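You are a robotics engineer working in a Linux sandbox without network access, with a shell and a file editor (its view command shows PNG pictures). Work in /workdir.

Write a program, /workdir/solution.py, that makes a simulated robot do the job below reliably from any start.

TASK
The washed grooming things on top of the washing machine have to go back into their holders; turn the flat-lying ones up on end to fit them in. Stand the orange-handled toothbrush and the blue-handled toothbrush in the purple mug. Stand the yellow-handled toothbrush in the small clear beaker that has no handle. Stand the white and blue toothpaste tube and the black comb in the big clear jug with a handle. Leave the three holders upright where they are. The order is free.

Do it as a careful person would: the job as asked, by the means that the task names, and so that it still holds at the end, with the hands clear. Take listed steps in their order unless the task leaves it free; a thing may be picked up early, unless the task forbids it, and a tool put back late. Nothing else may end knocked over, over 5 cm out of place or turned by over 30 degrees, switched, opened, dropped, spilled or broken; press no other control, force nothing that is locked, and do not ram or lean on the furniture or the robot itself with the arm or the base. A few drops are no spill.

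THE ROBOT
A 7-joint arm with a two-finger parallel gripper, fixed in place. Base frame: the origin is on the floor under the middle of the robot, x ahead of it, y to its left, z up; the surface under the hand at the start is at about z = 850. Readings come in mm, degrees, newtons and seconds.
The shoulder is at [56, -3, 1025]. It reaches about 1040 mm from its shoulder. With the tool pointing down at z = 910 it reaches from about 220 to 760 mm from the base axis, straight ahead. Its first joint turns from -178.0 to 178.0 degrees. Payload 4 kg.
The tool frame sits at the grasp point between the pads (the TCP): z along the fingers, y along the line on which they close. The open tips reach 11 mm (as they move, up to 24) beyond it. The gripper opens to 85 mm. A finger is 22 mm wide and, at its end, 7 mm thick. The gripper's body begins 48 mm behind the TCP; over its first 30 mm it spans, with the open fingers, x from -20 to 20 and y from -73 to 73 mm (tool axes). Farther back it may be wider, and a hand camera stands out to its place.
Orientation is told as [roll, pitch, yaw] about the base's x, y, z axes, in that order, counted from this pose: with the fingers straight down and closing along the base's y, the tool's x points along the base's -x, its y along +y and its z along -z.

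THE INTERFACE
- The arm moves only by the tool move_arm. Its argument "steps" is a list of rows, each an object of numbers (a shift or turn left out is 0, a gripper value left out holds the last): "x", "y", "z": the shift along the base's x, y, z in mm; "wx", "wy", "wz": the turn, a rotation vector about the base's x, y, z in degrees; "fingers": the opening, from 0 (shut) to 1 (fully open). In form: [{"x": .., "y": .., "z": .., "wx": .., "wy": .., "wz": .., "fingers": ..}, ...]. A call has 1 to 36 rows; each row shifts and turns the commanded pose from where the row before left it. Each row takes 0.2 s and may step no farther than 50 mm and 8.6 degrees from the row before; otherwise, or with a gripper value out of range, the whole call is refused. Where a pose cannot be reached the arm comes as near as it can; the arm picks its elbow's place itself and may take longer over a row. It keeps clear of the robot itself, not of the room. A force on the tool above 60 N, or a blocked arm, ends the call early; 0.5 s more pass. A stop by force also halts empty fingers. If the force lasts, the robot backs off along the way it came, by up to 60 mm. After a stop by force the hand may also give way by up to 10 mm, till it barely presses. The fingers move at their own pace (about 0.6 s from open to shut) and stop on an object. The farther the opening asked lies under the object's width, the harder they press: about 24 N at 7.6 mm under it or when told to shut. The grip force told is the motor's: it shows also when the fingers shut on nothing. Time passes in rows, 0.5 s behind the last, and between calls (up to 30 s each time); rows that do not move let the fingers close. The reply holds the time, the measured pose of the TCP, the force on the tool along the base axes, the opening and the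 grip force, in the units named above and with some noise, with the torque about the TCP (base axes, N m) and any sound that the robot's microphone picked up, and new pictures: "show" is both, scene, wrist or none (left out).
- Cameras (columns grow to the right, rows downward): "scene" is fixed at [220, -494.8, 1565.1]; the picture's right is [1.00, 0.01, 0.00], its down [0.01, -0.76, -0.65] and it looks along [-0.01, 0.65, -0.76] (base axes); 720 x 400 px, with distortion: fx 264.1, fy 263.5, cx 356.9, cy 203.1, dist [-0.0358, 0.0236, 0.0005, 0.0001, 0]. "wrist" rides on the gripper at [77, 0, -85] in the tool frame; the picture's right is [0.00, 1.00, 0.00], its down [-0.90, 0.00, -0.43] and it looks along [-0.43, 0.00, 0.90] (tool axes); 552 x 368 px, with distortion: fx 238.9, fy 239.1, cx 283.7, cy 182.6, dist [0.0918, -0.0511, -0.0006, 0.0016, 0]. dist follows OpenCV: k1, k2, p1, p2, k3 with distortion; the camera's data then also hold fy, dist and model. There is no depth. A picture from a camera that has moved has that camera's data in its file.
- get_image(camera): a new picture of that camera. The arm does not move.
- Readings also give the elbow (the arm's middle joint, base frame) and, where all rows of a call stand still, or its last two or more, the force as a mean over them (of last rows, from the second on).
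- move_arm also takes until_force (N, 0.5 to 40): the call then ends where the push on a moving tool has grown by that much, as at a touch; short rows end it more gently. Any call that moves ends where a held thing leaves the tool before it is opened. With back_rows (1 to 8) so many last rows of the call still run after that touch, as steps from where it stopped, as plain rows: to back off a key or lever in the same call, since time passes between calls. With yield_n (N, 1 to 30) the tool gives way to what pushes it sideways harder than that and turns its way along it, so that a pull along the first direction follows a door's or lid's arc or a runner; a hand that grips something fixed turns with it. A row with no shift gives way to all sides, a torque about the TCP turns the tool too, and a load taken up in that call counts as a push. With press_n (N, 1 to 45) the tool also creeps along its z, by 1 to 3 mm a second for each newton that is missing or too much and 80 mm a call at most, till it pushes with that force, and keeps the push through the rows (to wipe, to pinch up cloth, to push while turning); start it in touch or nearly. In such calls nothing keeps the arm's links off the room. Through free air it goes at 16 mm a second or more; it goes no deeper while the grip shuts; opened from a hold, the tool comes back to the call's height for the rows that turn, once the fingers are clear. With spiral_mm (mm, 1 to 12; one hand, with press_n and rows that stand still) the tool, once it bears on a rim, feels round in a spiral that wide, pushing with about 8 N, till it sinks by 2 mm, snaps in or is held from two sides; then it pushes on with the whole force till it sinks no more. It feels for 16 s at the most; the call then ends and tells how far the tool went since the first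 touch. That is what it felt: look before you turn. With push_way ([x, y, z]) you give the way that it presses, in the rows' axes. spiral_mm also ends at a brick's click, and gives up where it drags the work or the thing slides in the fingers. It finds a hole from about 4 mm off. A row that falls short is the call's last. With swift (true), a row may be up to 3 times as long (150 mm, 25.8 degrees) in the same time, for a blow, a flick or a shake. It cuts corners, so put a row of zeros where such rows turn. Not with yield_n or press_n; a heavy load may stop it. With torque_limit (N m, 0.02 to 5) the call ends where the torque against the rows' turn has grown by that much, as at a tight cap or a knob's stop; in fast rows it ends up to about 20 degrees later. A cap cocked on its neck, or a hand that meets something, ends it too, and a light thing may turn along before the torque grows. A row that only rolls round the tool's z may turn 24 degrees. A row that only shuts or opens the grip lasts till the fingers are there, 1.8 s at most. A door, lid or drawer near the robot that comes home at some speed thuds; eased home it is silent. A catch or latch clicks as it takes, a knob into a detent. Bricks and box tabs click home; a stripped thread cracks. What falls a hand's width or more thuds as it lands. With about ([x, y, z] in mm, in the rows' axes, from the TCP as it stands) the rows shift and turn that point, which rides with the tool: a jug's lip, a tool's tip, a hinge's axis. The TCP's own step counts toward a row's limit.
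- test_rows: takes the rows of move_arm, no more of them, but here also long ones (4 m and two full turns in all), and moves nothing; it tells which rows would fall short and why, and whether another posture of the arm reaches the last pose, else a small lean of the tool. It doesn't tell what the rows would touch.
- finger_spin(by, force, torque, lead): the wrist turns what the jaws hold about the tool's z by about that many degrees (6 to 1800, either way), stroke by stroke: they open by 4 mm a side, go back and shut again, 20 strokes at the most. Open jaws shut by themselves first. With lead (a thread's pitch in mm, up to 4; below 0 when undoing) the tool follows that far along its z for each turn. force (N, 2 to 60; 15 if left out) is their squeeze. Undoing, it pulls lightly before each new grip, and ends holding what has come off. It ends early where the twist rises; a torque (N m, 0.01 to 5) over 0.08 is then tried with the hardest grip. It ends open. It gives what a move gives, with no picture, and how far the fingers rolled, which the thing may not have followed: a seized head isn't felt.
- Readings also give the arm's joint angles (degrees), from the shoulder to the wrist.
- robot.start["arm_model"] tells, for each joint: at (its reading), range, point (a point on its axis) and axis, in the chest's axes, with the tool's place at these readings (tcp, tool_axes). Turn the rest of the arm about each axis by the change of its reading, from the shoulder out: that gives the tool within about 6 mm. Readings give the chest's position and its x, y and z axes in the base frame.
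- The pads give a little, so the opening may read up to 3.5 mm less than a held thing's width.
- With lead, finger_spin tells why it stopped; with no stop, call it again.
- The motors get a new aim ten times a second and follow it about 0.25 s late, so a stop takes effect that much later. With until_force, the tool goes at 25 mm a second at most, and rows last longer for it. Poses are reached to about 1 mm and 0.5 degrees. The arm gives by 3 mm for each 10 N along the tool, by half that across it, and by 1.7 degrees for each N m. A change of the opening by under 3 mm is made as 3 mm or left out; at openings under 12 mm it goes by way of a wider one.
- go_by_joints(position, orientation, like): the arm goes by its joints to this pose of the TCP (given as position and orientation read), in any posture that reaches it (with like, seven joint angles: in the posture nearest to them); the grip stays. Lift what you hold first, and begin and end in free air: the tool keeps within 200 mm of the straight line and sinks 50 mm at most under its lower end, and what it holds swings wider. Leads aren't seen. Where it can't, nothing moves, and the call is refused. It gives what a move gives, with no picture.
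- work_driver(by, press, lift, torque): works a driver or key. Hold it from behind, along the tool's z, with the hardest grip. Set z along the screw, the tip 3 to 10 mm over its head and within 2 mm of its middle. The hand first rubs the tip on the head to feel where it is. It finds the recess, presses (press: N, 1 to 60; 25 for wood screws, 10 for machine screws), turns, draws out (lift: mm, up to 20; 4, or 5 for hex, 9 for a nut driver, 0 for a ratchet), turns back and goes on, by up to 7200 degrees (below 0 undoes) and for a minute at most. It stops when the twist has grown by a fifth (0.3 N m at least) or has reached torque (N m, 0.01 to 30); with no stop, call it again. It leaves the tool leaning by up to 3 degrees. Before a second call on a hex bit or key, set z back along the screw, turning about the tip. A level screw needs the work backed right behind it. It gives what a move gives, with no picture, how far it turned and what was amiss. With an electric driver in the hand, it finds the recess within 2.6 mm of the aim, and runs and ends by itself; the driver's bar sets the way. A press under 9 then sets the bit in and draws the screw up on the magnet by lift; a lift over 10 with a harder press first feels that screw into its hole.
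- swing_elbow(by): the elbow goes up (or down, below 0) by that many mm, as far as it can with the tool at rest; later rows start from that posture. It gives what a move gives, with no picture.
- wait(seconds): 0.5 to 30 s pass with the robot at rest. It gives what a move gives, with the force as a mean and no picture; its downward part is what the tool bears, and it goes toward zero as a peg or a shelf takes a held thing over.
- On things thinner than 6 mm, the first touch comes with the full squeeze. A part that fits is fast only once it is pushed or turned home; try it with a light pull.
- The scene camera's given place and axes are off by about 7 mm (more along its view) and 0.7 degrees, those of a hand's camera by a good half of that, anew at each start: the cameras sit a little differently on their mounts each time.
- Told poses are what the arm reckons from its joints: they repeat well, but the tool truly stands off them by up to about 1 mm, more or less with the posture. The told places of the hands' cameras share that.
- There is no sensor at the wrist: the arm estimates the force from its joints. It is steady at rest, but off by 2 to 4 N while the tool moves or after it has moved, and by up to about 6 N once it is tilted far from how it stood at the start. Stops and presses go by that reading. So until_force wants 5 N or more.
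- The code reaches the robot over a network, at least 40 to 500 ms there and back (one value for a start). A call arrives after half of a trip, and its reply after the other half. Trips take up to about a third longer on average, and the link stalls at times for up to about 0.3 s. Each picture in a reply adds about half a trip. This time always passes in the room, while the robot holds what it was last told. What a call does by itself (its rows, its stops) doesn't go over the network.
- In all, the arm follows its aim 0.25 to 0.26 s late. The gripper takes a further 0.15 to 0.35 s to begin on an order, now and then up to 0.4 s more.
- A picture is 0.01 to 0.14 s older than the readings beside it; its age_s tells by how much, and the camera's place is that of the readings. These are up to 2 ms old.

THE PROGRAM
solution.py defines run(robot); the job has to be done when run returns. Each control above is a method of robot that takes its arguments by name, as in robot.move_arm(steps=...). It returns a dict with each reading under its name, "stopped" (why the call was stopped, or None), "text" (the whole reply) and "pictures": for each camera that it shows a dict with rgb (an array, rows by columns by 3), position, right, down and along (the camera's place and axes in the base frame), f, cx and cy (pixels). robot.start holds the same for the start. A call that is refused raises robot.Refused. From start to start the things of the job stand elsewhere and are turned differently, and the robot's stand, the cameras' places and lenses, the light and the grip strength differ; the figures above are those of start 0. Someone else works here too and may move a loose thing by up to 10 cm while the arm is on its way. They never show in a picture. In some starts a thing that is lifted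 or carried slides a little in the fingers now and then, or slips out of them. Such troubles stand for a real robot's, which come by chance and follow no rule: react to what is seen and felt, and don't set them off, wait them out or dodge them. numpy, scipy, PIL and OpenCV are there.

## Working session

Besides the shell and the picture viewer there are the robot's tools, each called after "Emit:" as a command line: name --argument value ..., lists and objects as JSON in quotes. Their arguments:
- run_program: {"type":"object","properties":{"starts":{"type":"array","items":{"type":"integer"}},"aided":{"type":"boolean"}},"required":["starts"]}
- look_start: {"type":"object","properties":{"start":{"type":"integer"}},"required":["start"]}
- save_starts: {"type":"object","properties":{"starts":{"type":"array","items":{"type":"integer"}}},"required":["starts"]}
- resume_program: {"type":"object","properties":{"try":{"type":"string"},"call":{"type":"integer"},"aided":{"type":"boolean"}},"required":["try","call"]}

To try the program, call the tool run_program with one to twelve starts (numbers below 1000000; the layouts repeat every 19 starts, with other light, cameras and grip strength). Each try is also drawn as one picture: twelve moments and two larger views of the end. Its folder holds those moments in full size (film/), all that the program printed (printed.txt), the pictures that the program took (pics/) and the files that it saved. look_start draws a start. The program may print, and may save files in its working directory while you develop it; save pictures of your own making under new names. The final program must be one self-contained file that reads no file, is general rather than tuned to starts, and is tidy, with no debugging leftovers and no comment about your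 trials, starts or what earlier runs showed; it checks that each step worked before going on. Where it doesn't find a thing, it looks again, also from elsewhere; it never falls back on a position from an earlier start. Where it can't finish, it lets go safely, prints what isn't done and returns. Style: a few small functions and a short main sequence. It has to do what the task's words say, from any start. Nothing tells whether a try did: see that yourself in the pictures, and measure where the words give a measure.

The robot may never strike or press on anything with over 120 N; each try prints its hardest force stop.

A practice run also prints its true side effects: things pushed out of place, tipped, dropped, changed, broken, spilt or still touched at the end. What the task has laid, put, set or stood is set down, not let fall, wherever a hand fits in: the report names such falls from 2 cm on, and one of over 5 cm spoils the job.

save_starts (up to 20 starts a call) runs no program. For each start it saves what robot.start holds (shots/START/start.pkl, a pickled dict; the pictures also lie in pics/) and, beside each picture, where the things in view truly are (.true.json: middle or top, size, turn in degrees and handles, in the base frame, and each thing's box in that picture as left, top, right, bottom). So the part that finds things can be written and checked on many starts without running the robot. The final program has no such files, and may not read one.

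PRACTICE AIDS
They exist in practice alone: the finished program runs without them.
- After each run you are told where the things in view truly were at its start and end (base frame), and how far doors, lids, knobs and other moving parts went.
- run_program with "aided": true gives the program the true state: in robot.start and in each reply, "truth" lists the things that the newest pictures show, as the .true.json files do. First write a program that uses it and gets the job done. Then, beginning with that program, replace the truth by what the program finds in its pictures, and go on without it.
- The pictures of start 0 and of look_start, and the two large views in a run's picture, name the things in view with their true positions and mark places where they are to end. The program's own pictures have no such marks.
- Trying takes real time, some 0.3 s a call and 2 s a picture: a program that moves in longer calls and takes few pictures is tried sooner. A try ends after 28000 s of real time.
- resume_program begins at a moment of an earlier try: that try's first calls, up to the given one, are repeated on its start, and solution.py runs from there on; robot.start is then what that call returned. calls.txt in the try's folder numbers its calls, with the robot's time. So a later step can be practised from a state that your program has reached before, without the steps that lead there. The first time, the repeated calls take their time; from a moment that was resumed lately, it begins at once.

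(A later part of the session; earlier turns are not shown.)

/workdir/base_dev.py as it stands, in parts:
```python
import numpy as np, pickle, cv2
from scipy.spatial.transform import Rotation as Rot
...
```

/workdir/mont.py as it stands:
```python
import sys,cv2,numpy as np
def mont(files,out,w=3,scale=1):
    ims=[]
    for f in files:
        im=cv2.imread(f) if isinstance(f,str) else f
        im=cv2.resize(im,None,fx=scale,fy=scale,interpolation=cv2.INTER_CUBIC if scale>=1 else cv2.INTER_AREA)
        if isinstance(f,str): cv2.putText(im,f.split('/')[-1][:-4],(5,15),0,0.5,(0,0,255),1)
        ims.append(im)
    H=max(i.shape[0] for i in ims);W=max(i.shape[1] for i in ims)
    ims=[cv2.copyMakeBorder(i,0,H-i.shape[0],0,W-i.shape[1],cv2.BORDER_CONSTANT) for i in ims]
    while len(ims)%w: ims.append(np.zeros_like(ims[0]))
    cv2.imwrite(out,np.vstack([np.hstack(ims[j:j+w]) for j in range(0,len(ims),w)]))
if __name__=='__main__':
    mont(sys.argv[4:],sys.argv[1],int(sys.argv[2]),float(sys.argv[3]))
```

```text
measuring jug t 15.8 err [ 0.2  0.5 -1.4] 0.4 j [58.8, 33.0, 11.6, 59.8, 23.4, 77.3, 107.1] F [0.8, -0.8, 0.5] w 85.3 0.1 None
purple tooth mug t 18.4 err [-0.2 -0.8  1.1] 0.4 j [42.5, 21.5, -8.1, 69.9, 3.1, 89.1, 157.6] F [1.1, 0.2, 0.7] w 85.3 0.1 None
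purple tooth mug t 20.3 err [ 0.5  0.2 -0.4] 0.4 j [58.2, 11.7, -5.5, 85.3, 15.4, 78.0, 107.1] F [0.5, 0.6, 0.2] w 85.3 0.1 None
mint paste tube t 22.4 err [ 0.9 -0.3 -0.4] 0.3 j [47.6, 45.5, -8.8, 31.1, 13.4, 87.9, 156.5] F [0.2, 0.2, -0.1] w 85.3 0.0 None
mint paste tube t 24.2 err [-0.7  0.1  1.2] 0.4 j [70.9, 42.2, 7.5, 44.7, 28.8, 82.9, 106.5] F [0.1, 0.6, 0.0] w 85.3 0.1 None
rinsing beaker t 26.9 err [-0.  -0.7  0. ] 0.2 j [62.9, 26.8, -13.8, 62.5, 6.1, 91.3, 154.6] F [0.8, 0.4, 0.4] w 85.3 0.0 None
rinsing beaker t 28.8 err [-0.1  0.5  0.2] 0.2 j [79.6, 16.8, -8.6, 78.9, 17.9, 80.3, 104.8] F [1.8, 0.2, -0.6] w 85.3 0.0 None

start 6: the program ran to its end; ended at 43 s after 14 calls; force stops 0; side effects: none; picture: runs/003_start6/film.png
truly, at the start (base frame, mm): toothbrush middle [454.0, 71.0, 856.0], turned 67.0 degrees; purple tooth mug middle [560.0, 491.0, 894.0], turned -52.0 degrees; toothbrush middle [523.0, 128.0, 856.0], turned 67.0 degrees; mint paste tube middle [288.0, 533.0, 929.0], turned -61.0 degrees; measuring jug middle [744.0, 287.0, 913.0], turned -49.0 degrees; comb middle [396.0, 265.0, 852.0], turned 136.0 degrees; toothbrush middle [321.0, 260.0, 856.0], turned 67.0 degrees; rinsing beaker middle [339.0, 590.0, 893.0], turned 136.0 degrees; mouthwash bottle cap middle [601.0, -134.0, 1051.0], turned -45.0 degrees; mouthwash bottle middle [601.0, -134.0, 974.0], turned -45.0 degrees; cold cream jar lid middle [686.0, -64.0, 939.0], turned -35.0 degrees; cold cream jar middle [686.0, -64.0, 916.0], turned -35.0 degrees
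truly, at the end (base frame, mm): toothbrush middle [454.0, 71.0, 856.0], turned 67.0 degrees; purple tooth mug middle [560.0, 491.0, 894.0], turned -52.0 degrees; toothbrush middle [523.0, 128.0, 856.0], turned 67.0 degrees; mint paste tube middle [288.0, 533.0, 929.0], turned -61.0 degrees; measuring jug middle [744.0, 287.0, 913.0], turned -49.0 degrees; comb middle [396.0, 265.0, 852.0], turned 136.0 degrees; toothbrush middle [321.0, 260.0, 856.0], turned 67.0 degrees; rinsing beaker middle [339.0, 590.0, 893.0], turned 136.0 degrees; hair wax jar lid middle [474.0, 544.0, 883.0], turned -45.0 degrees; hair wax jar middle [474.0, 544.0, 867.0], turned -45.0 degrees; hand soap bottle pump middle [439.0, 844.0, 963.0], slid to -0.0 (shut 0.0, open 13.0); vitamin jar middle [451.0, 839.0, 1259.0], turned -50.0 degrees; sponge middle [322.0, 887.0, 833.0]; hand soap bottle middle [445.0, 844.0, 868.0], turned -85.0 degrees
truly, parts that move: washer tap lever turns from 0 (shut) to 90 (open) degrees: 90 at the start, 90 to 90 on the way, 90 at the end; ultrasonic cleaner lid turns from 0 (shut) to 100 (open) degrees: -0 at the start, -0 to -0 on the way, -0 at the end; ultrasonic cleaner start button slides from 0 (shut) to 3 (open) mm: -0 at the start, -0 to -0 on the way, -0 at the end; hand soap bottle pump slides from 0 (shut) to 13 (open) mm: -0 at the start, -0 to -0 on the way, -0 at the end
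 t 1.3 err [-0.1 -0.1  0.3] 0.0 j [-124.6, -27.5, -70.1, 75.6, -27.9, 111.8, -134.4] F [0.8, -0.4, -0.4] w 85.1 0.1 None
time_s: 15.6
position: [318.9, 287.9, 1199.9]
orientation: [0.1, -0.2, 2.0]
ft_force: [1.0, -0.8, 0.7]
ft_torque: [0.11, 0.23, 0.1]
width: 85.1
finger_force: 0.1
joint angles: [42.3, 11.2, -7.6, 65.7, 1.6, 102.9, 132.7]
elbow: [124.0, 50.9, 1437.8]
chest position: [0.0, -0.1, 1024.7]
chest axes: [[1.0, 0.0, 0.0], [0.0, 1.0, 0.0], [0.0, 0.0, 1.0]]
survey t 16.6 err [ 0.9 -0.2  0.2] 0.4 j [46.6, 5.5, -9.7, 75.6, 10.4, 92.3, 126.9] F [0.2, 0.7, 0.5] w 85.1 0.0 None
survey t 18.6 err [-1.1 -0.1 -0.2] 0.2 j [66.5, 18.1, -19.7, 60.6, 15.0, 93.9, 134.2] F [0.7, 0.9, -0.5] w 85.1 0.0 None
survey t 20.8 err [ 1.4 -0.2  0.1] 0.2 j [43.7, 22.0, -10.5, 54.1, 10.0, 93.6, 150.7] F [0.7, 0.6, 0.7] w 85.1 0.1 None
survey t 23.0 err [-1.2  0.6  0.2] 0.2 j [17.7, 9.5, -1.2, 70.8, 4.2, 88.2, 160.5] F [0.1, 1.1, 0.3] w 85.1 0.0 None
measuring jug t 26.1 err [-0.3  0.1  0.8] 0.2 j [26.6, 43.0, -1.0, 36.3, 8.1, 81.5, 159.1] F [0.9, 1.8, -0.4] w 85.1 0.1 None
measuring jug t 28.8 err [ 0.5 -0.5 -1.5] 0.3 j [53.5, 43.2, 18.5, 45.8, 23.4, 79.4, 107.9] F [0.7, 1.7, 1.5] w 85.1 0.1 None
purple tooth mug t 32.1 err [-0.7  1.1  0.4] 0.1 j [46.5, 39.2, -5.7, 42.5, 10.1, 83.7, 156.0] F [1.8, 0.9, 1.1] w 85.1 0.2 None
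purple tooth mug t 34.0 err [ 1.3 -0.6  0.6] 0.5 j [74.9, 38.0, 12.2, 52.3, 25.9, 81.6, 103.4] F [1.1, 2.6, -0.1] w 85.1 0.3 None
mint paste tube t 36.7 err [-0.5  0.2  0.1] 0.7 j [62.6, 37.7, -11.6, 43.9, 8.5, 94.9, 156.2] F [0.4, 1.1, 0.7] w 85.1 0.0 None
mint paste tube t 38.6 err [ 0.7 -0.5 -0.1] 0.4 j [83.5, 26.8, 1.5, 66.0, 21.4, 80.2, 106.8] F [0.7, 1.6, -0.4] w 85.1 0.0 None
rinsing beaker t 40.6 err [-1.2  0.5 -0.2] 0.3 j [63.8, 38.9, -10.1, 42.4, 10.9, 89.1, 154.9] F [-0.1, -0.5, 1.0] w 85.1 0.1 None
rinsing beaker t 42.5 err [0.1 0.6 0.4] 0.3 j [89.6, 33.5, 5.4, 57.3, 25.4, 82.3, 102.7] F [0.5, 1.1, 0.5] w 85.1 0.1 None

start 7: the program ran to its end; ended at 29 s after 14 calls; force stops 0; side effects: none; picture: runs/003_start7/film.png
truly, at the start (base frame, mm): toothbrush middle [454.0, 71.0, 856.0], turned 68.0 degrees; purple tooth mug middle [561.0, 439.0, 894.0], turned 157.0 degrees; toothbrush middle [523.0, 129.0, 856.0], turned 68.0 degrees; mint paste tube middle [220.0, 451.0, 929.0], turned -121.0 degrees; measuring jug middle [617.0, 278.0, 913.0], turned -106.0 degrees; comb middle [383.0, 503.0, 852.0], turned -53.0 degrees; toothbrush middle [321.0, 260.0, 856.0], turned 68.0 degrees; rinsing beaker middle [474.0, 347.0, 893.0], turned 157.0 degrees; washing machine programme dial middle [222.0, 166.0, 760.0], turned to 0.0 degrees (shut 0.0, open 300.0); hair wax jar lid middle [474.0, 545.0, 883.0], turned -45.0 degrees
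truly, at the end (base frame, mm): toothbrush middle [454.0, 71.0, 856.0], turned 68.0 degrees; purple tooth mug middle [561.0, 439.0, 894.0], turned 157.0 degrees; toothbrush middle [523.0, 129.0, 856.0], turned 68.0 degrees; mint paste tube middle [220.0, 451.0, 929.0], turned -121.0 degrees; measuring jug middle [617.0, 278.0, 913.0], turned -106.0 degrees; comb middle [383.0, 503.0, 852.0], turned -53.0 degrees; toothbrush middle [321.0, 260.0, 856.0], turned 68.0 degrees; rinsing beaker middle [474.0, 347.0, 893.0], turned 157.0 degrees; hair wax jar lid middle [474.0, 545.0, 883.0], turned -45.0 degrees; hair wax jar middle [474.0, 545.0, 867.0], turned -45.0 degrees; washer tap lever middle [799.0, 489.0, 1010.0], turned to 90.0 degrees (shut 0.0, open 90.0)
truly, parts that move: washing machine programme dial turns from 0 (shut) to 300 (open) degrees: 0 at the start, 0 to 0 on the way, 0 at the end; washer tap lever turns from 0 (shut) to 90 (open) degrees: 90 at the start, 90 to 90 on the way, 90 at the end; ultrasonic cleaner lid turns from 0 (shut) to 100 (open) degrees: -0 at the start, -0 to -0 on the way, -0 at the end; hand soap bottle pump slides from 0 (shut) to 13 (open) mm: -0 at the start, -0 to -0 on the way, -0 at the end
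 t 1.3 err [-0.2 -0.7 -0.1] 0.0 j [63.9, 4.7, 2.9, 73.3, -0.3, 101.9, 119.0] F [1.1, -0.3, -0.9] w 85.1 0.0 None
time_s: 2.9
position: [319.8, 287.0, 1200.2]
orientation: [0.1, 0.3, 1.9]
ft_force: [1.1, 0.9, -1.3]
ft_torque: [-0.27, 0.3, 0.03]
width: 85.1
finger_force: 0.2
joint angles: [44.9, 11.4, -3.5, 65.3, 0.4, 103.5, 133.7]
elbow: [121.9, 55.1, 1436.9]
chest position: [0.1, -0.1, 1024.7]
chest axes: [[1.0, 0.0, 0.0], [0.0, 1.0, 0.0], [0.0, 0.0, 1.0]]
survey t 3.9 err [-0.1  1.5  0.5] 0.1 j [50.3, 5.2, -6.1, 75.9, 10.4, 91.9, 126.8] F [1.4, 2.2, -0.8] w 85.1 0.1 None
survey t 5.9 err [-0.9 -0.2 -0.8] 0.4 j [66.2, 17.7, -19.9, 61.4, 15.0, 93.2, 134.2] F [0.7, 1.7, 0.3] w 85.1 0.0 None
survey t 7.7 err [ 0.8 -0.7 -0.1] 0.4 j [43.7, 22.3, -10.4, 53.6, 9.9, 94.3, 150.8] F [0.1, 2.5, 1.0] w 85.1 0.0 None
survey t 9.9 err [-0.3  0.2 -0.3] 0.4 j [17.8, 9.5, -1.0, 70.9, 4.4, 88.0, 160.2] F [0.2, 1.3, -0.7] w 85.1 0.1 None
measuring jug t 12.5 err [-0.  -0.2  0.8] 0.1 j [27.2, 35.6, -2.9, 47.5, 5.2, 87.0, 160.1] F [0.8, 0.6, -0.9] w 85.1 0.1 None
measuring jug t 14.3 err [-0.1  0.4  0.4] 0.1 j [53.1, 28.8, 11.8, 65.4, 21.6, 76.4, 107.8] F [3.1, 0.7, 0.0] w 85.1 0.0 None
purple tooth mug t 17.3 err [-0.2  0.5 -1.6] 0.2 j [42.0, 37.0, -6.8, 46.2, 9.8, 84.7, 156.1] F [-0.9, 0.9, 0.8] w 85.1 0.1 None
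purple tooth mug t 19.9 err [ 0.5 -0.8  0.4] 0.2 j [69.7, 33.2, 9.2, 59.2, 25.6, 79.6, 102.9] F [0.1, 2.1, 1.4] w 85.1 0.0 None
mint paste tube t 22.6 err [-0.1  0.5 -0.3] 0.1 j [62.1, 26.7, -13.3, 62.6, 6.0, 91.4, 155.0] F [3.7, 1.1, -0.5] w 85.1 0.0 None
mint paste tube t 25.2 err [-0.5  0.6  0. ] 0.1 j [76.2, 16.6, -7.9, 79.0, 16.6, 79.6, 108.1] F [1.2, 1.8, -2.2] w 85.1 0.1 None
rinsing beaker t 27.4 err [ 0.2 -0.   0.1] 0.4 j [39.0, 30.2, -2.4, 56.1, 2.0, 90.8, 160.5] F [0.4, 1.1, -2.8] w 85.1 0.0 None
rinsing beaker t 29.2 err [-0.2 -0.7 -0.3] 0.5 j [64.2, 19.7, 7.6, 76.7, 18.7, 77.1, 105.4] F [3.2, 0.7, -2.2] w 85.1 0.1 None

start 8: the program ran to its end; ended at 29 s after 14 calls; force stops 0; side effects: none; picture: runs/003_start8/film.png
truly, at the start (base frame, mm): toothbrush middle [454.0, 71.0, 856.0], turned 68.0 degrees; purple tooth mug middle [478.0, 434.0, 894.0], turned -143.0 degrees; toothbrush middle [523.0, 129.0, 856.0], turned 68.0 degrees; mint paste tube middle [565.0, 533.0, 929.0], turned -177.0 degrees; measuring jug middle [601.0, 366.0, 913.0], turned -109.0 degrees; comb middle [400.0, 346.0, 852.0], turned 137.0 degrees; toothbrush middle [321.0, 260.0, 856.0], turned 68.0 degrees; rinsing beaker middle [285.0, 505.0, 893.0], turned 39.0 degrees; washing machine programme dial middle [222.0, 166.0, 760.0], turned to 0.0 degrees (shut 0.0, open 300.0); mouthwash bottle middle [601.0, -134.0, 974.0], turned -45.0 degrees
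truly, at the end (base frame, mm): toothbrush middle [454.0, 71.0, 856.0], turned 68.0 degrees; purple tooth mug middle [478.0, 434.0, 894.0], turned -143.0 degrees; toothbrush middle [523.0, 129.0, 856.0], turned 68.0 degrees; mint paste tube middle [565.0, 533.0, 929.0], turned -177.0 degrees; measuring jug middle [601.0, 366.0, 913.0], turned -109.0 degrees; comb middle [400.0, 346.0, 852.0], turned 137.0 degrees; toothbrush middle [321.0, 260.0, 856.0], turned 68.0 degrees; rinsing beaker middle [285.0, 505.0, 893.0], turned 39.0 degrees; hair wax jar lid middle [474.0, 545.0, 883.0], turned -45.0 degrees; hair wax jar middle [474.0, 545.0, 867.0], turned -45.0 degrees; hand soap bottle pump middle [439.0, 844.0, 963.0], slid to -0.0 (shut 0.0, open 13.0); vitamin jar middle [451.0, 839.0, 1259.0], turned -50.0 degrees
truly, parts that move: washing machine programme dial turns from 0 (shut) to 300 (open) degrees: 0 at the start, 0 to 0 on the way, 0 at the end; washer tap lever turns from 0 (shut) to 90 (open) degrees: 90 at the start, 90 to 90 on the way, 90 at the end; hand soap bottle pump slides from 0 (shut) to 13 (open) mm: -0 at the start, -0 to -0 on the way, -0 at the end
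 t 1.3 err [ 0.2 -0.5  0.2] 0.1 j [17.6, 2.6, -13.4, 75.6, 0.6, 101.7, 149.0] F [-0.1, -0.1, -1.0] w 85.2 0.2 None
time_s: 3.4
position: [319.9, 288.1, 1199.9]
orientation: [-0.1, 0.2, 1.9]
ft_force: [0.1, -0.8, -0.6]
ft_torque: [0.22, -0.1, -0.07]
width: 85.2
finger_force: 0.1
joint angles: [44.3, 11.5, -4.5, 65.2, 0.8, 103.5, 133.3]
elbow: [124.0, 55.0, 1437.0]
chest position: [0.1, 0.1, 1024.8]
chest axes: [[1.0, 0.0, 0.0], [0.0, 1.0, 0.0], [0.0, 0.0, 1.0]]
survey t 4.4 err [-0.7  0.1  0.2] 0.1 j [49.2, 5.0, -7.1, 76.1, 10.3, 91.8, 126.7] F [-0.9, -0.3, -1.6] w 85.2 0.0 None
survey t 6.3 err [ 0.1 -0.3 -0.2] 0.3 j [67.4, 18.1, -18.1, 60.5, 14.6, 94.1, 134.8] F [-0.1, -0.4, -0.5] w 85.2 0.2 None
survey t 8.5 err [ 0.1 -0.1 -0.2] 0.5 j [42.9, 21.8, -11.8, 54.6, 10.4, 93.2, 150.4] F [-0.4, -0.3, 0.2] w 85.2 0.0 None
survey t 10.6 err [-0.1 -0.6  0.2] 0.5 j [19.0, 9.5, 0.8, 70.8, 3.7, 88.2, 160.7] F [-0.3, -1.1, -0.1] w 85.2 0.0 None
measuring jug t 12.7 err [0.1 1.3 0.4] 0.5 j [35.4, 38.6, -4.4, 42.6, 7.9, 87.3, 158.2] F [-0.2, -1.3, 0.4] w 85.2 0.0 None
measuring jug t 14.6 err [-0.4 -0.2 -1.1] 0.4 j [59.7, 32.4, 9.4, 60.6, 24.6, 77.4, 106.0] F [-0.7, 0.0, -0.3] w 85.2 0.0 None
purple tooth mug t 16.9 err [-0.2 -0.  -0.4] 0.2 j [44.6, 33.9, -7.5, 50.6, 7.3, 88.2, 156.9] F [0.8, -1.0, 0.8] w 85.2 0.1 None
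purple tooth mug t 19.0 err [ 0.1 -0.5  0.8] 0.4 j [69.4, 26.8, 3.5, 67.2, 24.1, 79.6, 102.4] F [0.8, -0.5, -1.0] w 85.2 0.1 None
mint paste tube t 21.2 err [0.4 0.2 0.5] 0.3 j [48.5, 46.7, -7.3, 28.9, 12.9, 87.2, 157.2] F [-0.9, -0.6, -0.3] w 85.2 0.1 None
mint paste tube t 23.9 err [ 0.4  0.4 -0.4] 0.3 j [71.6, 44.7, 9.4, 40.9, 28.1, 83.6, 107.3] F [0.7, -1.2, 0.3] w 85.2 0.0 None
rinsing beaker t 26.4 err [-0.6 -0.8 -0.5] 0.6 j [60.8, 33.8, -12.5, 50.7, 8.1, 93.9, 155.7] F [0.0, 0.3, -0.2] w 85.2 0.1 None
rinsing beaker t 28.5 err [-0.2  0.4  0.1] 0.4 j [81.6, 22.5, -4.0, 72.2, 22.3, 79.9, 102.3] F [0.8, -0.3, -1.0] w 85.2 0.0 None

start 9: the program ran to its end; ended at 37 s after 14 calls; force stops 0; side effects: none; picture: runs/003_start9/film.png
truly, at the start (base frame, mm): toothbrush middle [418.0, 106.0, 856.0], turned 68.0 degrees; purple tooth mug middle [565.0, 538.0, 894.0], turned 43.0 degrees; toothbrush middle [487.0, 164.0, 856.0], turned 68.0 degrees; mint paste tube middle [286.0, 490.0, 929.0], turned -162.0 degrees; measuring jug middle [586.0, 344.0, 913.0], turned 112.0 degrees; comb middle [422.0, 379.0, 852.0], turned -151.0 degrees; toothbrush middle [286.0, 295.0, 856.0], turned 68.0 degrees; rinsing beaker middle [132.0, 438.0, 893.0], turned 2.0 degrees; mouthwash bottle cap middle [566.0, -99.0, 1051.0], turned -45.0 degrees; mouthwash bottle middle [566.0, -99.0, 974.0], turned -45.0 degrees; cold cream jar lid middle [651.0, -28.0, 939.0], turned -35.0 degrees; cold cream jar middle [651.0, -28.0, 916.0], turned -35.0 degrees
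truly, at the end (base frame, mm): toothbrush middle [418.0, 106.0, 856.0], turned 68.0 degrees; purple tooth mug middle [565.0, 538.0, 894.0], turned 43.0 degrees; toothbrush middle [487.0, 164.0, 856.0], turned 68.0 degrees; mint paste tube middle [286.0, 490.0, 929.0], turned -162.0 degrees; measuring jug middle [586.0, 344.0, 913.0], turned 112.0 degrees; comb middle [422.0, 379.0, 852.0], turned -151.0 degrees; toothbrush middle [286.0, 295.0, 856.0], turned 68.0 degrees; rinsing beaker middle [132.0, 438.0, 893.0], turned 2.0 degrees; washing machine soap drawer middle [128.0, 405.0, 747.0], slid to 0.0 (shut 0.0, open 160.0); washing machine programme dial middle [186.0, 201.0, 760.0], turned to 0.0 degrees (shut 0.0, open 300.0); hair wax jar lid middle [438.0, 580.0, 883.0], turned -45.0 degrees; hair wax jar middle [438.0, 580.0, 867.0], turned -45.0 degrees
truly, parts that move: washer tap lever turns from 0 (shut) to 90 (open) degrees: 90 at the start, 90 to 90 on the way, 90 at the end; ultrasonic cleaner lid turns from 0 (shut) to 100 (open) degrees: -0 at the start, -0 to -0 on the way, -0 at the end; hand soap bottle pump slides from 0 (shut) to 13 (open) mm: -0 at the start, -0 to -0 on the way, -0 at the end; washing machine programme dial turns from 0 (shut) to 300 (open) degrees: 0 at the start, 0 to 0 on the way, 0 at the end; washing machine soap drawer slides from 0 (shut) to 160 (open) mm: 0 at the start, 0 to 0 on the way, 0 at the end
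 t 0.9 err [-0.4 -0.1  0. ] 0.1 j [-50.0, 21.6, -97.9, 75.4, 22.3, 106.3, 138.2] F [0.8, -0.8, -0.6] w 85.1 0.0 None
time_s: 6.1
position: [319.4, 287.4, 1200.1]
orientation: [-0.1, 0.2, 1.9]
ft_force: [1.9, -1.8, -1.2]
ft_torque: [0.29, 0.14, 0.03]
width: 85.1
finger_force: 0.0
joint angles: [43.0, 11.5, -6.4, 65.2, 1.2, 103.5, 133.0]
elbow: [125.1, 53.1, 1437.0]
chest position: [-0.1, 0.0, 1024.8]
chest axes: [[1.0, 0.0, 0.0], [0.0, 1.0, 0.0], [0.0, 0.0, 1.0]]
survey t 7.4 err [-0.4  0.5  0.1] 0.5 j [47.8, 4.9, -8.8, 76.4, 10.7, 91.4, 126.5] F [0.5, -0.8, -0.4] w 85.1 0.0 None
survey t 10.2 err [ 1.7 -0.4  1. ] 0.1 j [66.7, 18.1, -18.5, 60.2, 14.3, 94.1, 135.1] F [0.2, 0.3, -0.1] w 85.1 0.1 None
survey t 13.1 err [-1.9  0.5 -0.8] 0.2 j [43.2, 21.9, -12.2, 54.6, 11.0, 93.5, 149.6] F [0.9, -0.7, -0.7] w 85.1 0.0 None
survey t 16.2 err [ 0.6  0.8 -0.7] 0.1 j [18.9, 9.9, 0.4, 70.4, 3.9, 88.5, 160.7] F [0.0, -1.3, -1.2] w 85.1 0.0 None
measuring jug t 19.4 err [ 0.5 -0.9  0.7] 0.1 j [33.2, 36.5, -4.9, 46.1, 6.8, 87.5, 158.8] F [-1.0, -1.9, -0.6] w 85.1 0.2 None
measuring jug t 22.3 err [-0.2 -0.1 -1.5] 0.2 j [57.6, 29.9, 7.9, 64.0, 24.0, 77.4, 105.9] F [-1.1, -0.7, 1.3] w 85.1 0.0 None
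purple tooth mug t 25.0 err [-0.7 -0.4  0.8] 0.1 j [48.9, 41.4, -8.0, 39.3, 13.4, 82.2, 154.8] F [0.4, -2.2, -1.3] w 85.1 0.1 None
purple tooth mug t 27.2 err [ 0.1  0.5 -1. ] 0.2 j [76.4, 43.1, 8.8, 44.1, 29.9, 84.7, 102.6] F [-0.1, -2.0, -0.4] w 85.1 0.1 None
mint paste tube t 30.0 err [-0.3  0.1  1.4] 0.4 j [59.3, 34.8, -12.4, 48.6, 7.3, 95.9, 156.0] F [1.3, -1.7, -1.6] w 85.1 0.2 None
mint paste tube t 32.1 err [ 0.3 -0.1  0. ] 0.3 j [77.5, 22.5, -3.5, 71.8, 20.9, 79.8, 106.2] F [1.7, -1.3, -0.4] w 85.1 0.1 None
rinsing beaker t 34.6 err [ 0.2  0.4 -0.3] 0.1 j [69.3, 20.6, -16.5, 72.2, 5.8, 88.1, 153.2] F [0.6, -0.1, -1.3] w 85.1 0.0 None
rinsing beaker t 36.8 err [-0.1 -0.5  0. ] 0.4 j [84.5, 11.4, -14.3, 86.2, 17.7, 79.1, 102.2] F [0.7, -1.4, -1.3] w 85.1 0.0 None
```

```bash
cd /workdir; sed -i "s/^import numpy as np, pickle, cv2$/import numpy as np, pickle, cv2\nimport builtins\ndef print(*a): builtins.print(*a,file=open('dbg.txt','a'))/" base_dev.py solution.py; head -4 solution.py; python3 mont.py v/m.png 3 1 runs/003_start1/pics/0*_wrist.png; python3 mont.py v/m.png 3 1 $(ls runs/003_start1/pics/0*_wrist.png | tail -12)
```

```text
import numpy as np, pickle, cv2
import builtins
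def print(*a): builtins.print(*a,file=open('dbg.txt','a'))
from scipy.spatial.transform import Rotation as Rot
```

Emit:
run_program --starts '[10,11,12,13,14,15,16,17,18]' --aided true

```text
start 10: the program ran to its end; ended at 30 s after 14 calls; force stops 0; side effects: none; picture: runs/004_start10/film.png
truly, at the start (base frame, mm): toothbrush middle [454.0, 71.0, 856.0], turned 67.0 degrees; purple tooth mug middle [467.0, 409.0, 894.0], turned 49.0 degrees; toothbrush middle [523.0, 128.0, 856.0], turned 67.0 degrees; mint paste tube middle [607.0, 464.0, 929.0], turned -171.0 degrees; measuring jug middle [590.0, 242.0, 913.0], turned 54.0 degrees; comb middle [396.0, 268.0, 852.0], turned -32.0 degrees; toothbrush middle [321.0, 260.0, 856.0], turned 67.0 degrees; rinsing beaker middle [223.0, 413.0, 893.0], turned 96.0 degrees
truly, at the end (base frame, mm): toothbrush middle [454.0, 71.0, 856.0], turned 67.0 degrees; purple tooth mug middle [467.0, 409.0, 894.0], turned 49.0 degrees; toothbrush middle [523.0, 128.0, 856.0], turned 67.0 degrees; mint paste tube middle [607.0, 464.0, 929.0], turned -171.0 degrees; measuring jug middle [590.0, 242.0, 913.0], turned 54.0 degrees; comb middle [396.0, 268.0, 852.0], turned -32.0 degrees; toothbrush middle [321.0, 260.0, 856.0], turned 67.0 degrees; rinsing beaker middle [223.0, 413.0, 893.0], turned 96.0 degrees; hair wax jar lid middle [474.0, 544.0, 883.0], turned -45.0 degrees; hair wax jar middle [474.0, 544.0, 867.0], turned -45.0 degrees; washing machine programme dial middle [222.0, 166.0, 760.0], turned to 0.0 degrees (shut 0.0, open 300.0)
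truly, parts that move: washer tap lever turns from 0 (shut) to 90 (open) degrees: 90 at the start, 90 to 90 on the way, 90 at the end; hand soap bottle pump slides from 0 (shut) to 13 (open) mm: -0 at the start, -0 to -0 on the way, -0 at the end; washing machine programme dial turns from 0 (shut) to 300 (open) degrees: 0 at the start, 0 to 0 on the way, 0 at the end

start 11: the program ran to its end; ended at 31 s after 14 calls; force stops 0; side effects: none; picture: runs/004_start11/film.png
truly, at the start (base frame, mm): toothbrush middle [489.0, 106.0, 856.0], turned 68.0 degrees; purple tooth mug middle [453.0, 388.0, 894.0], turned -36.0 degrees; toothbrush middle [558.0, 164.0, 856.0], turned 68.0 degrees; mint paste tube middle [307.0, 580.0, 929.0], turned -152.0 degrees; measuring jug middle [695.0, 279.0, 913.0], turned 55.0 degrees; comb middle [233.0, 374.0, 852.0], turned -135.0 degrees; toothbrush middle [356.0, 295.0, 856.0], turned 68.0 degrees; rinsing beaker middle [439.0, 695.0, 893.0], turned 113.0 degrees; mouthwash bottle cap middle [636.0, -99.0, 1051.0], turned -45.0 degrees; mouthwash bottle middle [636.0, -99.0, 974.0], turned -45.0 degrees
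truly, at the end (base frame, mm): toothbrush middle [489.0, 106.0, 856.0], turned 68.0 degrees; purple tooth mug middle [453.0, 388.0, 894.0], turned -36.0 degrees; toothbrush middle [558.0, 164.0, 856.0], turned 68.0 degrees; mint paste tube middle [307.0, 580.0, 929.0], turned -152.0 degrees; measuring jug middle [695.0, 279.0, 913.0], turned 55.0 degrees; comb middle [233.0, 374.0, 852.0], turned -135.0 degrees; toothbrush middle [356.0, 295.0, 856.0], turned 68.0 degrees; rinsing beaker middle [439.0, 695.0, 893.0], turned 113.0 degrees; hand soap bottle pump middle [474.0, 879.0, 963.0], slid to -0.0 (shut 0.0, open 13.0); vitamin jar middle [486.0, 874.0, 1259.0], turned -50.0 degrees; hair wax jar lid middle [509.0, 580.0, 883.0], turned -45.0 degrees; hair wax jar middle [509.0, 580.0, 867.0], turned -45.0 degrees; vitamin jar lid middle [486.0, 874.0, 1306.0], turned -50.0 degrees; sponge middle [357.0, 923.0, 833.0]; floss picks box middle [468.0, 940.0, 1293.0], turned -46.0 degrees; hand soap bottle middle [480.0, 880.0, 868.0], turned -85.0 degrees
truly, parts that move: washing machine programme dial turns from 0 (shut) to 300 (open) degrees: 0 at the start, 0 to 0 on the way, 0 at the end; washing machine soap drawer slides from 0 (shut) to 160 (open) mm: 0 at the start, 0 to 0 on the way, 0 at the end; washer tap lever turns from 0 (shut) to 90 (open) degrees: 90 at the start, 90 to 90 on the way, 90 at the end; ultrasonic cleaner lid turns from 0 (shut) to 100 (open) degrees: -0 at the start, -0 to -0 on the way, -0 at the end; hand soap bottle pump slides from 0 (shut) to 13 (open) mm: -0 at the start, -0 to -0 on the way, -0 at the end; basin tap lever turns from 0 (shut) to 28 (open) degrees: -0 at the start, -0 to -0 on the way, -0 at the end

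start 12: the program ran to its end; ended at 39 s after 14 calls; force stops 0; side effects: none; picture: runs/004_start12/film.png
truly, at the start (base frame, mm): toothbrush middle [489.0, 106.0, 856.0], turned 68.0 degrees; purple tooth mug middle [551.0, 291.0, 894.0], turned -3.0 degrees; toothbrush middle [558.0, 164.0, 856.0], turned 68.0 degrees; mint paste tube middle [536.0, 665.0, 929.0], turned -101.0 degrees; measuring jug middle [681.0, 351.0, 913.0], turned 139.0 degrees; comb middle [343.0, 539.0, 852.0], turned 74.0 degrees; toothbrush middle [356.0, 295.0, 856.0], turned 68.0 degrees; rinsing beaker middle [225.0, 394.0, 893.0], turned 85.0 degrees; washing machine programme dial middle [257.0, 201.0, 760.0], turned to 0.0 degrees (shut 0.0, open 300.0); mouthwash bottle cap middle [636.0, -99.0, 1051.0], turned -45.0 degrees
truly, at the end (base frame, mm): toothbrush middle [489.0, 106.0, 856.0], turned 68.0 degrees; purple tooth mug middle [551.0, 291.0, 894.0], turned -3.0 degrees; toothbrush middle [558.0, 164.0, 856.0], turned 68.0 degrees; mint paste tube middle [536.0, 665.0, 929.0], turned -101.0 degrees; measuring jug middle [681.0, 351.0, 913.0], turned 139.0 degrees; comb middle [343.0, 539.0, 852.0], turned 74.0 degrees; toothbrush middle [356.0, 295.0, 856.0], turned 68.0 degrees; rinsing beaker middle [225.0, 394.0, 893.0], turned 85.0 degrees; washing machine soap drawer middle [199.0, 405.0, 747.0], slid to 0.0 (shut 0.0, open 160.0); washing machine programme dial middle [257.0, 201.0, 760.0], turned to 0.0 degrees (shut 0.0, open 300.0); hair wax jar lid middle [509.0, 580.0, 883.0], turned -45.0 degrees; hair wax jar middle [509.0, 580.0, 867.0], turned -45.0 degrees
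truly, parts that move: washing machine programme dial turns from 0 (shut) to 300 (open) degrees: 0 at the start, 0 to 0 on the way, 0 at the end; washer tap lever turns from 0 (shut) to 90 (open) degrees: 90 at the start, 90 to 90 on the way, 90 at the end; ultrasonic cleaner lid turns from 0 (shut) to 100 (open) degrees: -0 at the start, -0 to -0 on the way, -0 at the end; hand soap bottle pump slides from 0 (shut) to 13 (open) mm: -0 at the start, -0 to -0 on the way, -0 at the end; washing machine soap drawer slides from 0 (shut) to 160 (open) mm: 0 at the start, 0 to 0 on the way, 0 at the end

start 13: the program ran to its end; ended at 26 s after 14 calls; force stops 0; side effects: none; picture: runs/004_start13/film.png
truly, at the start (base frame, mm): toothbrush middle [418.0, 106.0, 856.0], turned 68.0 degrees; purple tooth mug middle [476.0, 357.0, 894.0], turned 141.0 degrees; toothbrush middle [487.0, 164.0, 856.0], turned 68.0 degrees; mint paste tube middle [424.0, 673.0, 929.0], turned 98.0 degrees; measuring jug middle [624.0, 374.0, 913.0], turned 134.0 degrees; comb middle [395.0, 333.0, 852.0], turned -46.0 degrees; toothbrush middle [286.0, 295.0, 856.0], turned 68.0 degrees; rinsing beaker middle [287.0, 601.0, 893.0], turned 21.0 degrees; hair wax jar lid middle [438.0, 580.0, 883.0], turned -45.0 degrees
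truly, at the end (base frame, mm): toothbrush middle [418.0, 106.0, 856.0], turned 68.0 degrees; purple tooth mug middle [476.0, 357.0, 894.0], turned 141.0 degrees; toothbrush middle [487.0, 164.0, 856.0], turned 68.0 degrees; mint paste tube middle [424.0, 673.0, 929.0], turned 98.0 degrees; measuring jug middle [624.0, 374.0, 913.0], turned 134.0 degrees; comb middle [395.0, 333.0, 852.0], turned -46.0 degrees; toothbrush middle [286.0, 295.0, 856.0], turned 68.0 degrees; rinsing beaker middle [287.0, 601.0, 893.0], turned 21.0 degrees; hair wax jar lid middle [438.0, 580.0, 883.0], turned -45.0 degrees; hair wax jar middle [438.0, 580.0, 867.0], turned -45.0 degrees; hand soap bottle pump middle [404.0, 879.0, 963.0], slid to -0.0 (shut 0.0, open 13.0); washing machine soap drawer middle [128.0, 405.0, 747.0], slid to 0.0 (shut 0.0, open 160.0); vitamin jar middle [415.0, 874.0, 1259.0], turned -50.0 degrees; vitamin jar lid middle [415.0, 874.0, 1306.0], turned -50.0 degrees; sponge middle [286.0, 923.0, 833.0]; hand soap bottle middle [410.0, 880.0, 868.0], turned -85.0 degrees
truly, parts that move: washer tap lever turns from 0 (shut) to 90 (open) degrees: 90 at the start, 90 to 90 on the way, 90 at the end; ultrasonic cleaner lid turns from 0 (shut) to 100 (open) degrees: -0 at the start, -0 to -0 on the way, -0 at the end; washing machine programme dial turns from 0 (shut) to 300 (open) degrees: 0 at the start, 0 to 0 on the way, 0 at the end; hand soap bottle pump slides from 0 (shut) to 13 (open) mm: -0 at the start, -0 to -0 on the way, -0 at the end; basin tap lever turns from 0 (shut) to 28 (open) degrees: -0 at the start, -0 to -0 on the way, -0 at the end; washing machine soap drawer slides from 0 (shut) to 160 (open) mm: 0 at the start, 0 to 0 on the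 way, 0 at the end

start 14: the program ran to its end; ended at 33 s after 14 calls; force stops 0; side effects: none; picture: runs/004_start14/film.png
truly, at the start (base frame, mm): toothbrush middle [489.0, 35.0, 856.0], turned 68.0 degrees; purple tooth mug middle [585.0, 402.0, 894.0], turned -145.0 degrees; toothbrush middle [558.0, 93.0, 856.0], turned 68.0 degrees; mint paste tube middle [448.0, 627.0, 929.0], turned -170.0 degrees; measuring jug middle [657.0, 182.0, 913.0], turned -178.0 degrees; comb middle [451.0, 297.0, 852.0], turned 159.0 degrees; toothbrush middle [356.0, 224.0, 856.0], turned 68.0 degrees; rinsing beaker middle [333.0, 398.0, 893.0], turned 119.0 degrees; hair wax jar lid middle [509.0, 509.0, 883.0], turned -45.0 degrees; hair wax jar middle [509.0, 509.0, 867.0], turned -45.0 degrees; washing machine programme dial middle [257.0, 130.0, 760.0], turned to 0.0 degrees (shut 0.0, open 300.0)
truly, at the end (base frame, mm): toothbrush middle [489.0, 35.0, 856.0], turned 68.0 degrees; purple tooth mug middle [585.0, 402.0, 894.0], turned -145.0 degrees; toothbrush middle [558.0, 93.0, 856.0], turned 68.0 degrees; mint paste tube middle [448.0, 627.0, 929.0], turned -170.0 degrees; measuring jug middle [657.0, 182.0, 913.0], turned -178.0 degrees; comb middle [451.0, 297.0, 852.0], turned 159.0 degrees; toothbrush middle [356.0, 224.0, 856.0], turned 68.0 degrees; rinsing beaker middle [333.0, 398.0, 893.0], turned 119.0 degrees; hair wax jar lid middle [509.0, 509.0, 883.0], turned -45.0 degrees; hair wax jar middle [509.0, 509.0, 867.0], turned -45.0 degrees; washing machine soap drawer middle [199.0, 334.0, 747.0], slid to 0.0 (shut 0.0, open 160.0); washing machine programme dial middle [257.0, 130.0, 760.0], turned to 0.0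 degrees (shut 0.0, open 300.0)
truly, parts that move: washing machine programme dial turns from 0 (shut) to 300 (open) degrees: 0 at the start, 0 to 0 on the way, 0 at the end; washer tap lever turns from 0 (shut) to 90 (open) degrees: 90 at the start, 90 to 90 on the way, 90 at the end; ultrasonic cleaner lid turns from 0 (shut) to 100 (open) degrees: -0 at the start, -0 to -0 on the way, -0 at the end; hand soap bottle pump slides from 0 (shut) to 13 (open) mm: -0 at the start, -0 to -0 on the way, -0 at the end; washing machine soap drawer slides from 0 (shut) to 160 (open) mm: 0 at the start, 0 to 0 on the way, 0 at the end

start 15: the program ran to its end; ended at 32 s after 14 calls; force stops 0; side effects: none; picture: runs/004_start15/film.png
truly, at the start (base frame, mm): toothbrush middle [454.0, 71.0, 856.0], turned 68.0 degrees; purple tooth mug middle [486.0, 422.0, 894.0], turned 95.0 degrees; toothbrush middle [523.0, 129.0, 856.0], turned 68.0 degrees; mint paste tube middle [355.0, 598.0, 929.0], turned 9.0 degrees; measuring jug middle [644.0, 278.0, 913.0], turned -16.0 degrees; comb middle [398.0, 365.0, 852.0], turned 130.0 degrees; toothbrush middle [321.0, 260.0, 856.0], turned 68.0 degrees; rinsing beaker middle [194.0, 404.0, 893.0], turned -147.0 degrees; mouthwash bottle cap middle [601.0, -134.0, 1051.0], turned -45.0 degrees; mouthwash bottle middle [601.0, -134.0, 974.0], turned -45.0 degrees
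truly, at the end (base frame, mm): toothbrush middle [454.0, 71.0, 856.0], turned 68.0 degrees; purple tooth mug middle [486.0, 422.0, 894.0], turned 95.0 degrees; toothbrush middle [523.0, 129.0, 856.0], turned 68.0 degrees; mint paste tube middle [355.0, 598.0, 929.0], turned 9.0 degrees; measuring jug middle [644.0, 278.0, 913.0], turned -16.0 degrees; comb middle [398.0, 365.0, 852.0], turned 130.0 degrees; toothbrush middle [321.0, 260.0, 856.0], turned 68.0 degrees; rinsing beaker middle [194.0, 404.0, 893.0], turned -147.0 degrees; washing machine soap drawer middle [164.0, 370.0, 747.0], slid to 0.0 (shut 0.0, open 160.0); hair wax jar lid middle [474.0, 545.0, 883.0], turned -45.0 degrees; washing machine programme dial middle [222.0, 166.0, 760.0], turned to 0.0 degrees (shut 0.0, open 300.0); hair wax jar middle [474.0, 545.0, 867.0], turned -45.0 degrees
truly, parts that move: washer tap lever turns from 0 (shut) to 90 (open) degrees: 90 at the start, 90 to 90 on the way, 90 at the end; ultrasonic cleaner lid turns from 0 (shut) to 100 (open) degrees: -0 at the start, -0 to -0 on the way, -0 at the end; hand soap bottle pump slides from 0 (shut) to 13 (open) mm: -0 at the start, -0 to -0 on the way, -0 at the end; basin tap lever turns from 0 (shut) to 28 (open) degrees: -0 at the start, -0 to -0 on the way, -0 at the end; washing machine programme dial turns from 0 (shut) to 300 (open) degrees: 0 at the start, 0 to 0 on the way, 0 at the end; washing machine soap drawer slides from 0 (shut) to 160 (open) mm: 0 at the start, 0 to 0 on the way, 0 at the end

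start 16: the program ran to its end; ended at 30 s after 14 calls; force stops 0; side effects: none; picture: runs/004_start16/film.png
truly, at the start (base frame, mm): toothbrush middle [418.0, 106.0, 856.0], turned 68.0 degrees; purple tooth mug middle [573.0, 501.0, 894.0], turned -130.0 degrees; toothbrush middle [487.0, 164.0, 856.0], turned 68.0 degrees; mint paste tube middle [195.0, 549.0, 929.0], turned -127.0 degrees; measuring jug middle [622.0, 348.0, 913.0], turned 1.0 degrees; comb middle [480.0, 278.0, 852.0], turned 157.0 degrees; toothbrush middle [286.0, 295.0, 856.0], turned 68.0 degrees; rinsing beaker middle [94.0, 459.0, 893.0], turned 58.0 degrees; mouthwash bottle cap middle [566.0, -99.0, 1051.0], turned -45.0 degrees; washing machine programme dial middle [186.0, 201.0, 760.0], turned to 0.0 degrees (shut 0.0, open 300.0); hair wax jar lid middle [438.0, 580.0, 883.0], turned -45.0 degrees
truly, at the end (base frame, mm): toothbrush middle [418.0, 106.0, 856.0], turned 68.0 degrees; purple tooth mug middle [573.0, 501.0, 894.0], turned -130.0 degrees; toothbrush middle [487.0, 164.0, 856.0], turned 68.0 degrees; mint paste tube middle [195.0, 549.0, 929.0], turned -127.0 degrees; measuring jug middle [622.0, 348.0, 913.0], turned 1.0 degrees; comb middle [480.0, 278.0, 852.0], turned 157.0 degrees; toothbrush middle [286.0, 295.0, 856.0], turned 68.0 degrees; rinsing beaker middle [94.0, 459.0, 893.0], turned 58.0 degrees; washing machine soap drawer middle [128.0, 405.0, 747.0], slid to 0.0 (shut 0.0, open 160.0); washing machine programme dial middle [186.0, 201.0, 760.0], turned to 0.0 degrees (shut 0.0, open 300.0)
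truly, parts that move: washing machine programme dial turns from 0 (shut) to 300 (open) degrees: 0 at the start, 0 to 0 on the way, 0 at the end; washer tap lever turns from 0 (shut) to 90 (open) degrees: 90 at the start, 90 to 90 on the way, 90 at the end; ultrasonic cleaner lid turns from 0 (shut) to 100 (open) degrees: -0 at the start, -0 to -0 on the way, -0 at the end; hand soap bottle pump slides from 0 (shut) to 13 (open) mm: -0 at the start, -0 to -0 on the way, -0 at the end; washing machine soap drawer slides from 0 (shut) to 160 (open) mm: 0 at the start, 0 to 0 on the way, 0 at the end

start 17: the program ran to its end; ended at 43 s after 14 calls; force stops 0; side effects: none; picture: runs/004_start17/film.png
truly, at the start (base frame, mm): toothbrush middle [489.0, 35.0, 856.0], turned 68.0 degrees; purple tooth mug middle [577.0, 415.0, 894.0], turned -39.0 degrees; toothbrush middle [558.0, 93.0, 856.0], turned 68.0 degrees; mint paste tube middle [379.0, 551.0, 929.0], turned -130.0 degrees; measuring jug middle [670.0, 187.0, 913.0], turned -177.0 degrees; comb middle [443.0, 283.0, 852.0], turned 122.0 degrees; toothbrush middle [356.0, 224.0, 856.0], turned 68.0 degrees; rinsing beaker middle [290.0, 499.0, 893.0], turned 74.0 degrees; mouthwash bottle cap middle [636.0, -169.0, 1051.0], turned -45.0 degrees; mouthwash bottle middle [636.0, -169.0, 974.0], turned -45.0 degrees; cold cream jar lid middle [721.0, -99.0, 939.0], turned -35.0 degrees
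truly, at the end (base frame, mm): toothbrush middle [489.0, 35.0, 856.0], turned 68.0 degrees; purple tooth mug middle [577.0, 415.0, 894.0], turned -39.0 degrees; toothbrush middle [558.0, 93.0, 856.0], turned 68.0 degrees; mint paste tube middle [379.0, 551.0, 929.0], turned -130.0 degrees; measuring jug middle [670.0, 187.0, 913.0], turned -177.0 degrees; comb middle [443.0, 283.0, 852.0], turned 122.0 degrees; toothbrush middle [356.0, 224.0, 856.0], turned 68.0 degrees; rinsing beaker middle [290.0, 499.0, 893.0], turned 74.0 degrees; hair wax jar lid middle [509.0, 509.0, 883.0], turned -45.0 degrees; hair wax jar middle [509.0, 509.0, 867.0], turned -45.0 degrees; hand soap bottle pump middle [474.0, 809.0, 963.0], slid to -0.0 (shut 0.0, open 13.0); vitamin jar middle [486.0, 803.0, 1259.0], turned -50.0 degrees
truly, parts that move: washer tap lever turns from 0 (shut) to 90 (open) degrees: 90 at the start, 90 to 90 on the way, 90 at the end; ultrasonic cleaner lid turns from 0 (shut) to 100 (open) degrees: -0 at the start, -0 to -0 on the way, -0 at the end; hand soap bottle pump slides from 0 (shut) to 13 (open) mm: -0 at the start, -0 to -0 on the way, -0 at the end

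start 18: the program ran to its end; ended at 28 s after 14 calls; force stops 0; side effects: none; picture: runs/004_start18/film.png
truly, at the start (base frame, mm): toothbrush middle [524.0, 71.0, 856.0], turned 68.0 degrees; purple tooth mug middle [703.0, 469.0, 894.0], turned -39.0 degrees; toothbrush middle [593.0, 129.0, 856.0], turned 68.0 degrees; mint paste tube middle [437.0, 545.0, 929.0], turned -43.0 degrees; measuring jug middle [724.0, 306.0, 913.0], turned 40.0 degrees; comb middle [369.0, 220.0, 852.0], turned -47.0 degrees; toothbrush middle [392.0, 260.0, 856.0], turned 68.0 degrees; rinsing beaker middle [591.0, 398.0, 893.0], turned 79.0 degrees; washing machine programme dial middle [292.0, 166.0, 760.0], turned to 0.0 degrees (shut 0.0, open 300.0)
truly, at the end (base frame, mm): toothbrush middle [524.0, 71.0, 856.0], turned 68.0 degrees; purple tooth mug middle [703.0, 469.0, 894.0], turned -39.0 degrees; toothbrush middle [593.0, 129.0, 856.0], turned 68.0 degrees; mint paste tube middle [437.0, 545.0, 929.0], turned -43.0 degrees; measuring jug middle [724.0, 306.0, 913.0], turned 40.0 degrees; comb middle [369.0, 220.0, 852.0], turned -47.0 degrees; toothbrush middle [392.0, 260.0, 856.0], turned 68.0 degrees; rinsing beaker middle [591.0, 398.0, 893.0], turned 79.0 degrees; hair wax jar lid middle [544.0, 545.0, 883.0], turned -45.0 degrees; hair wax jar middle [544.0, 545.0, 867.0], turned -45.0 degrees; washer tap lever middle [870.0, 489.0, 1010.0], turned to 90.0 degrees (shut 0.0, open 90.0); washing machine soap drawer middle [234.0, 370.0, 747.0], slid to 0.0 (shut 0.0, open 160.0); hand soap bottle pump middle [510.0, 844.0, 963.0], slid to -0.0 (shut 0.0, open 13.0); vitamin jar middle [522.0, 839.0, 1259.0], turned -50.0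 degrees
truly, parts that move: washing machine programme dial turns from 0 (shut) to 300 (open) degrees: 0 at the start, 0 to 0 on the way, 0 at the end; washer tap lever turns from 0 (shut) to 90 (open) degrees: 90 at the start, 90 to 90 on the way, 90 at the end; ultrasonic cleaner lid turns from 0 (shut) to 100 (open) degrees: -0 at the start, -0 to -0 on the way, -0 at the end; hand soap bottle pump slides from 0 (shut) to 13 (open) mm: -0 at the start, -0 to -0 on the way, -0 at the end; washing machine soap drawer slides from 0 (shut) to 160 (open) mm: 0 at the start, 0 to 0 on the way, 0 at the end
```

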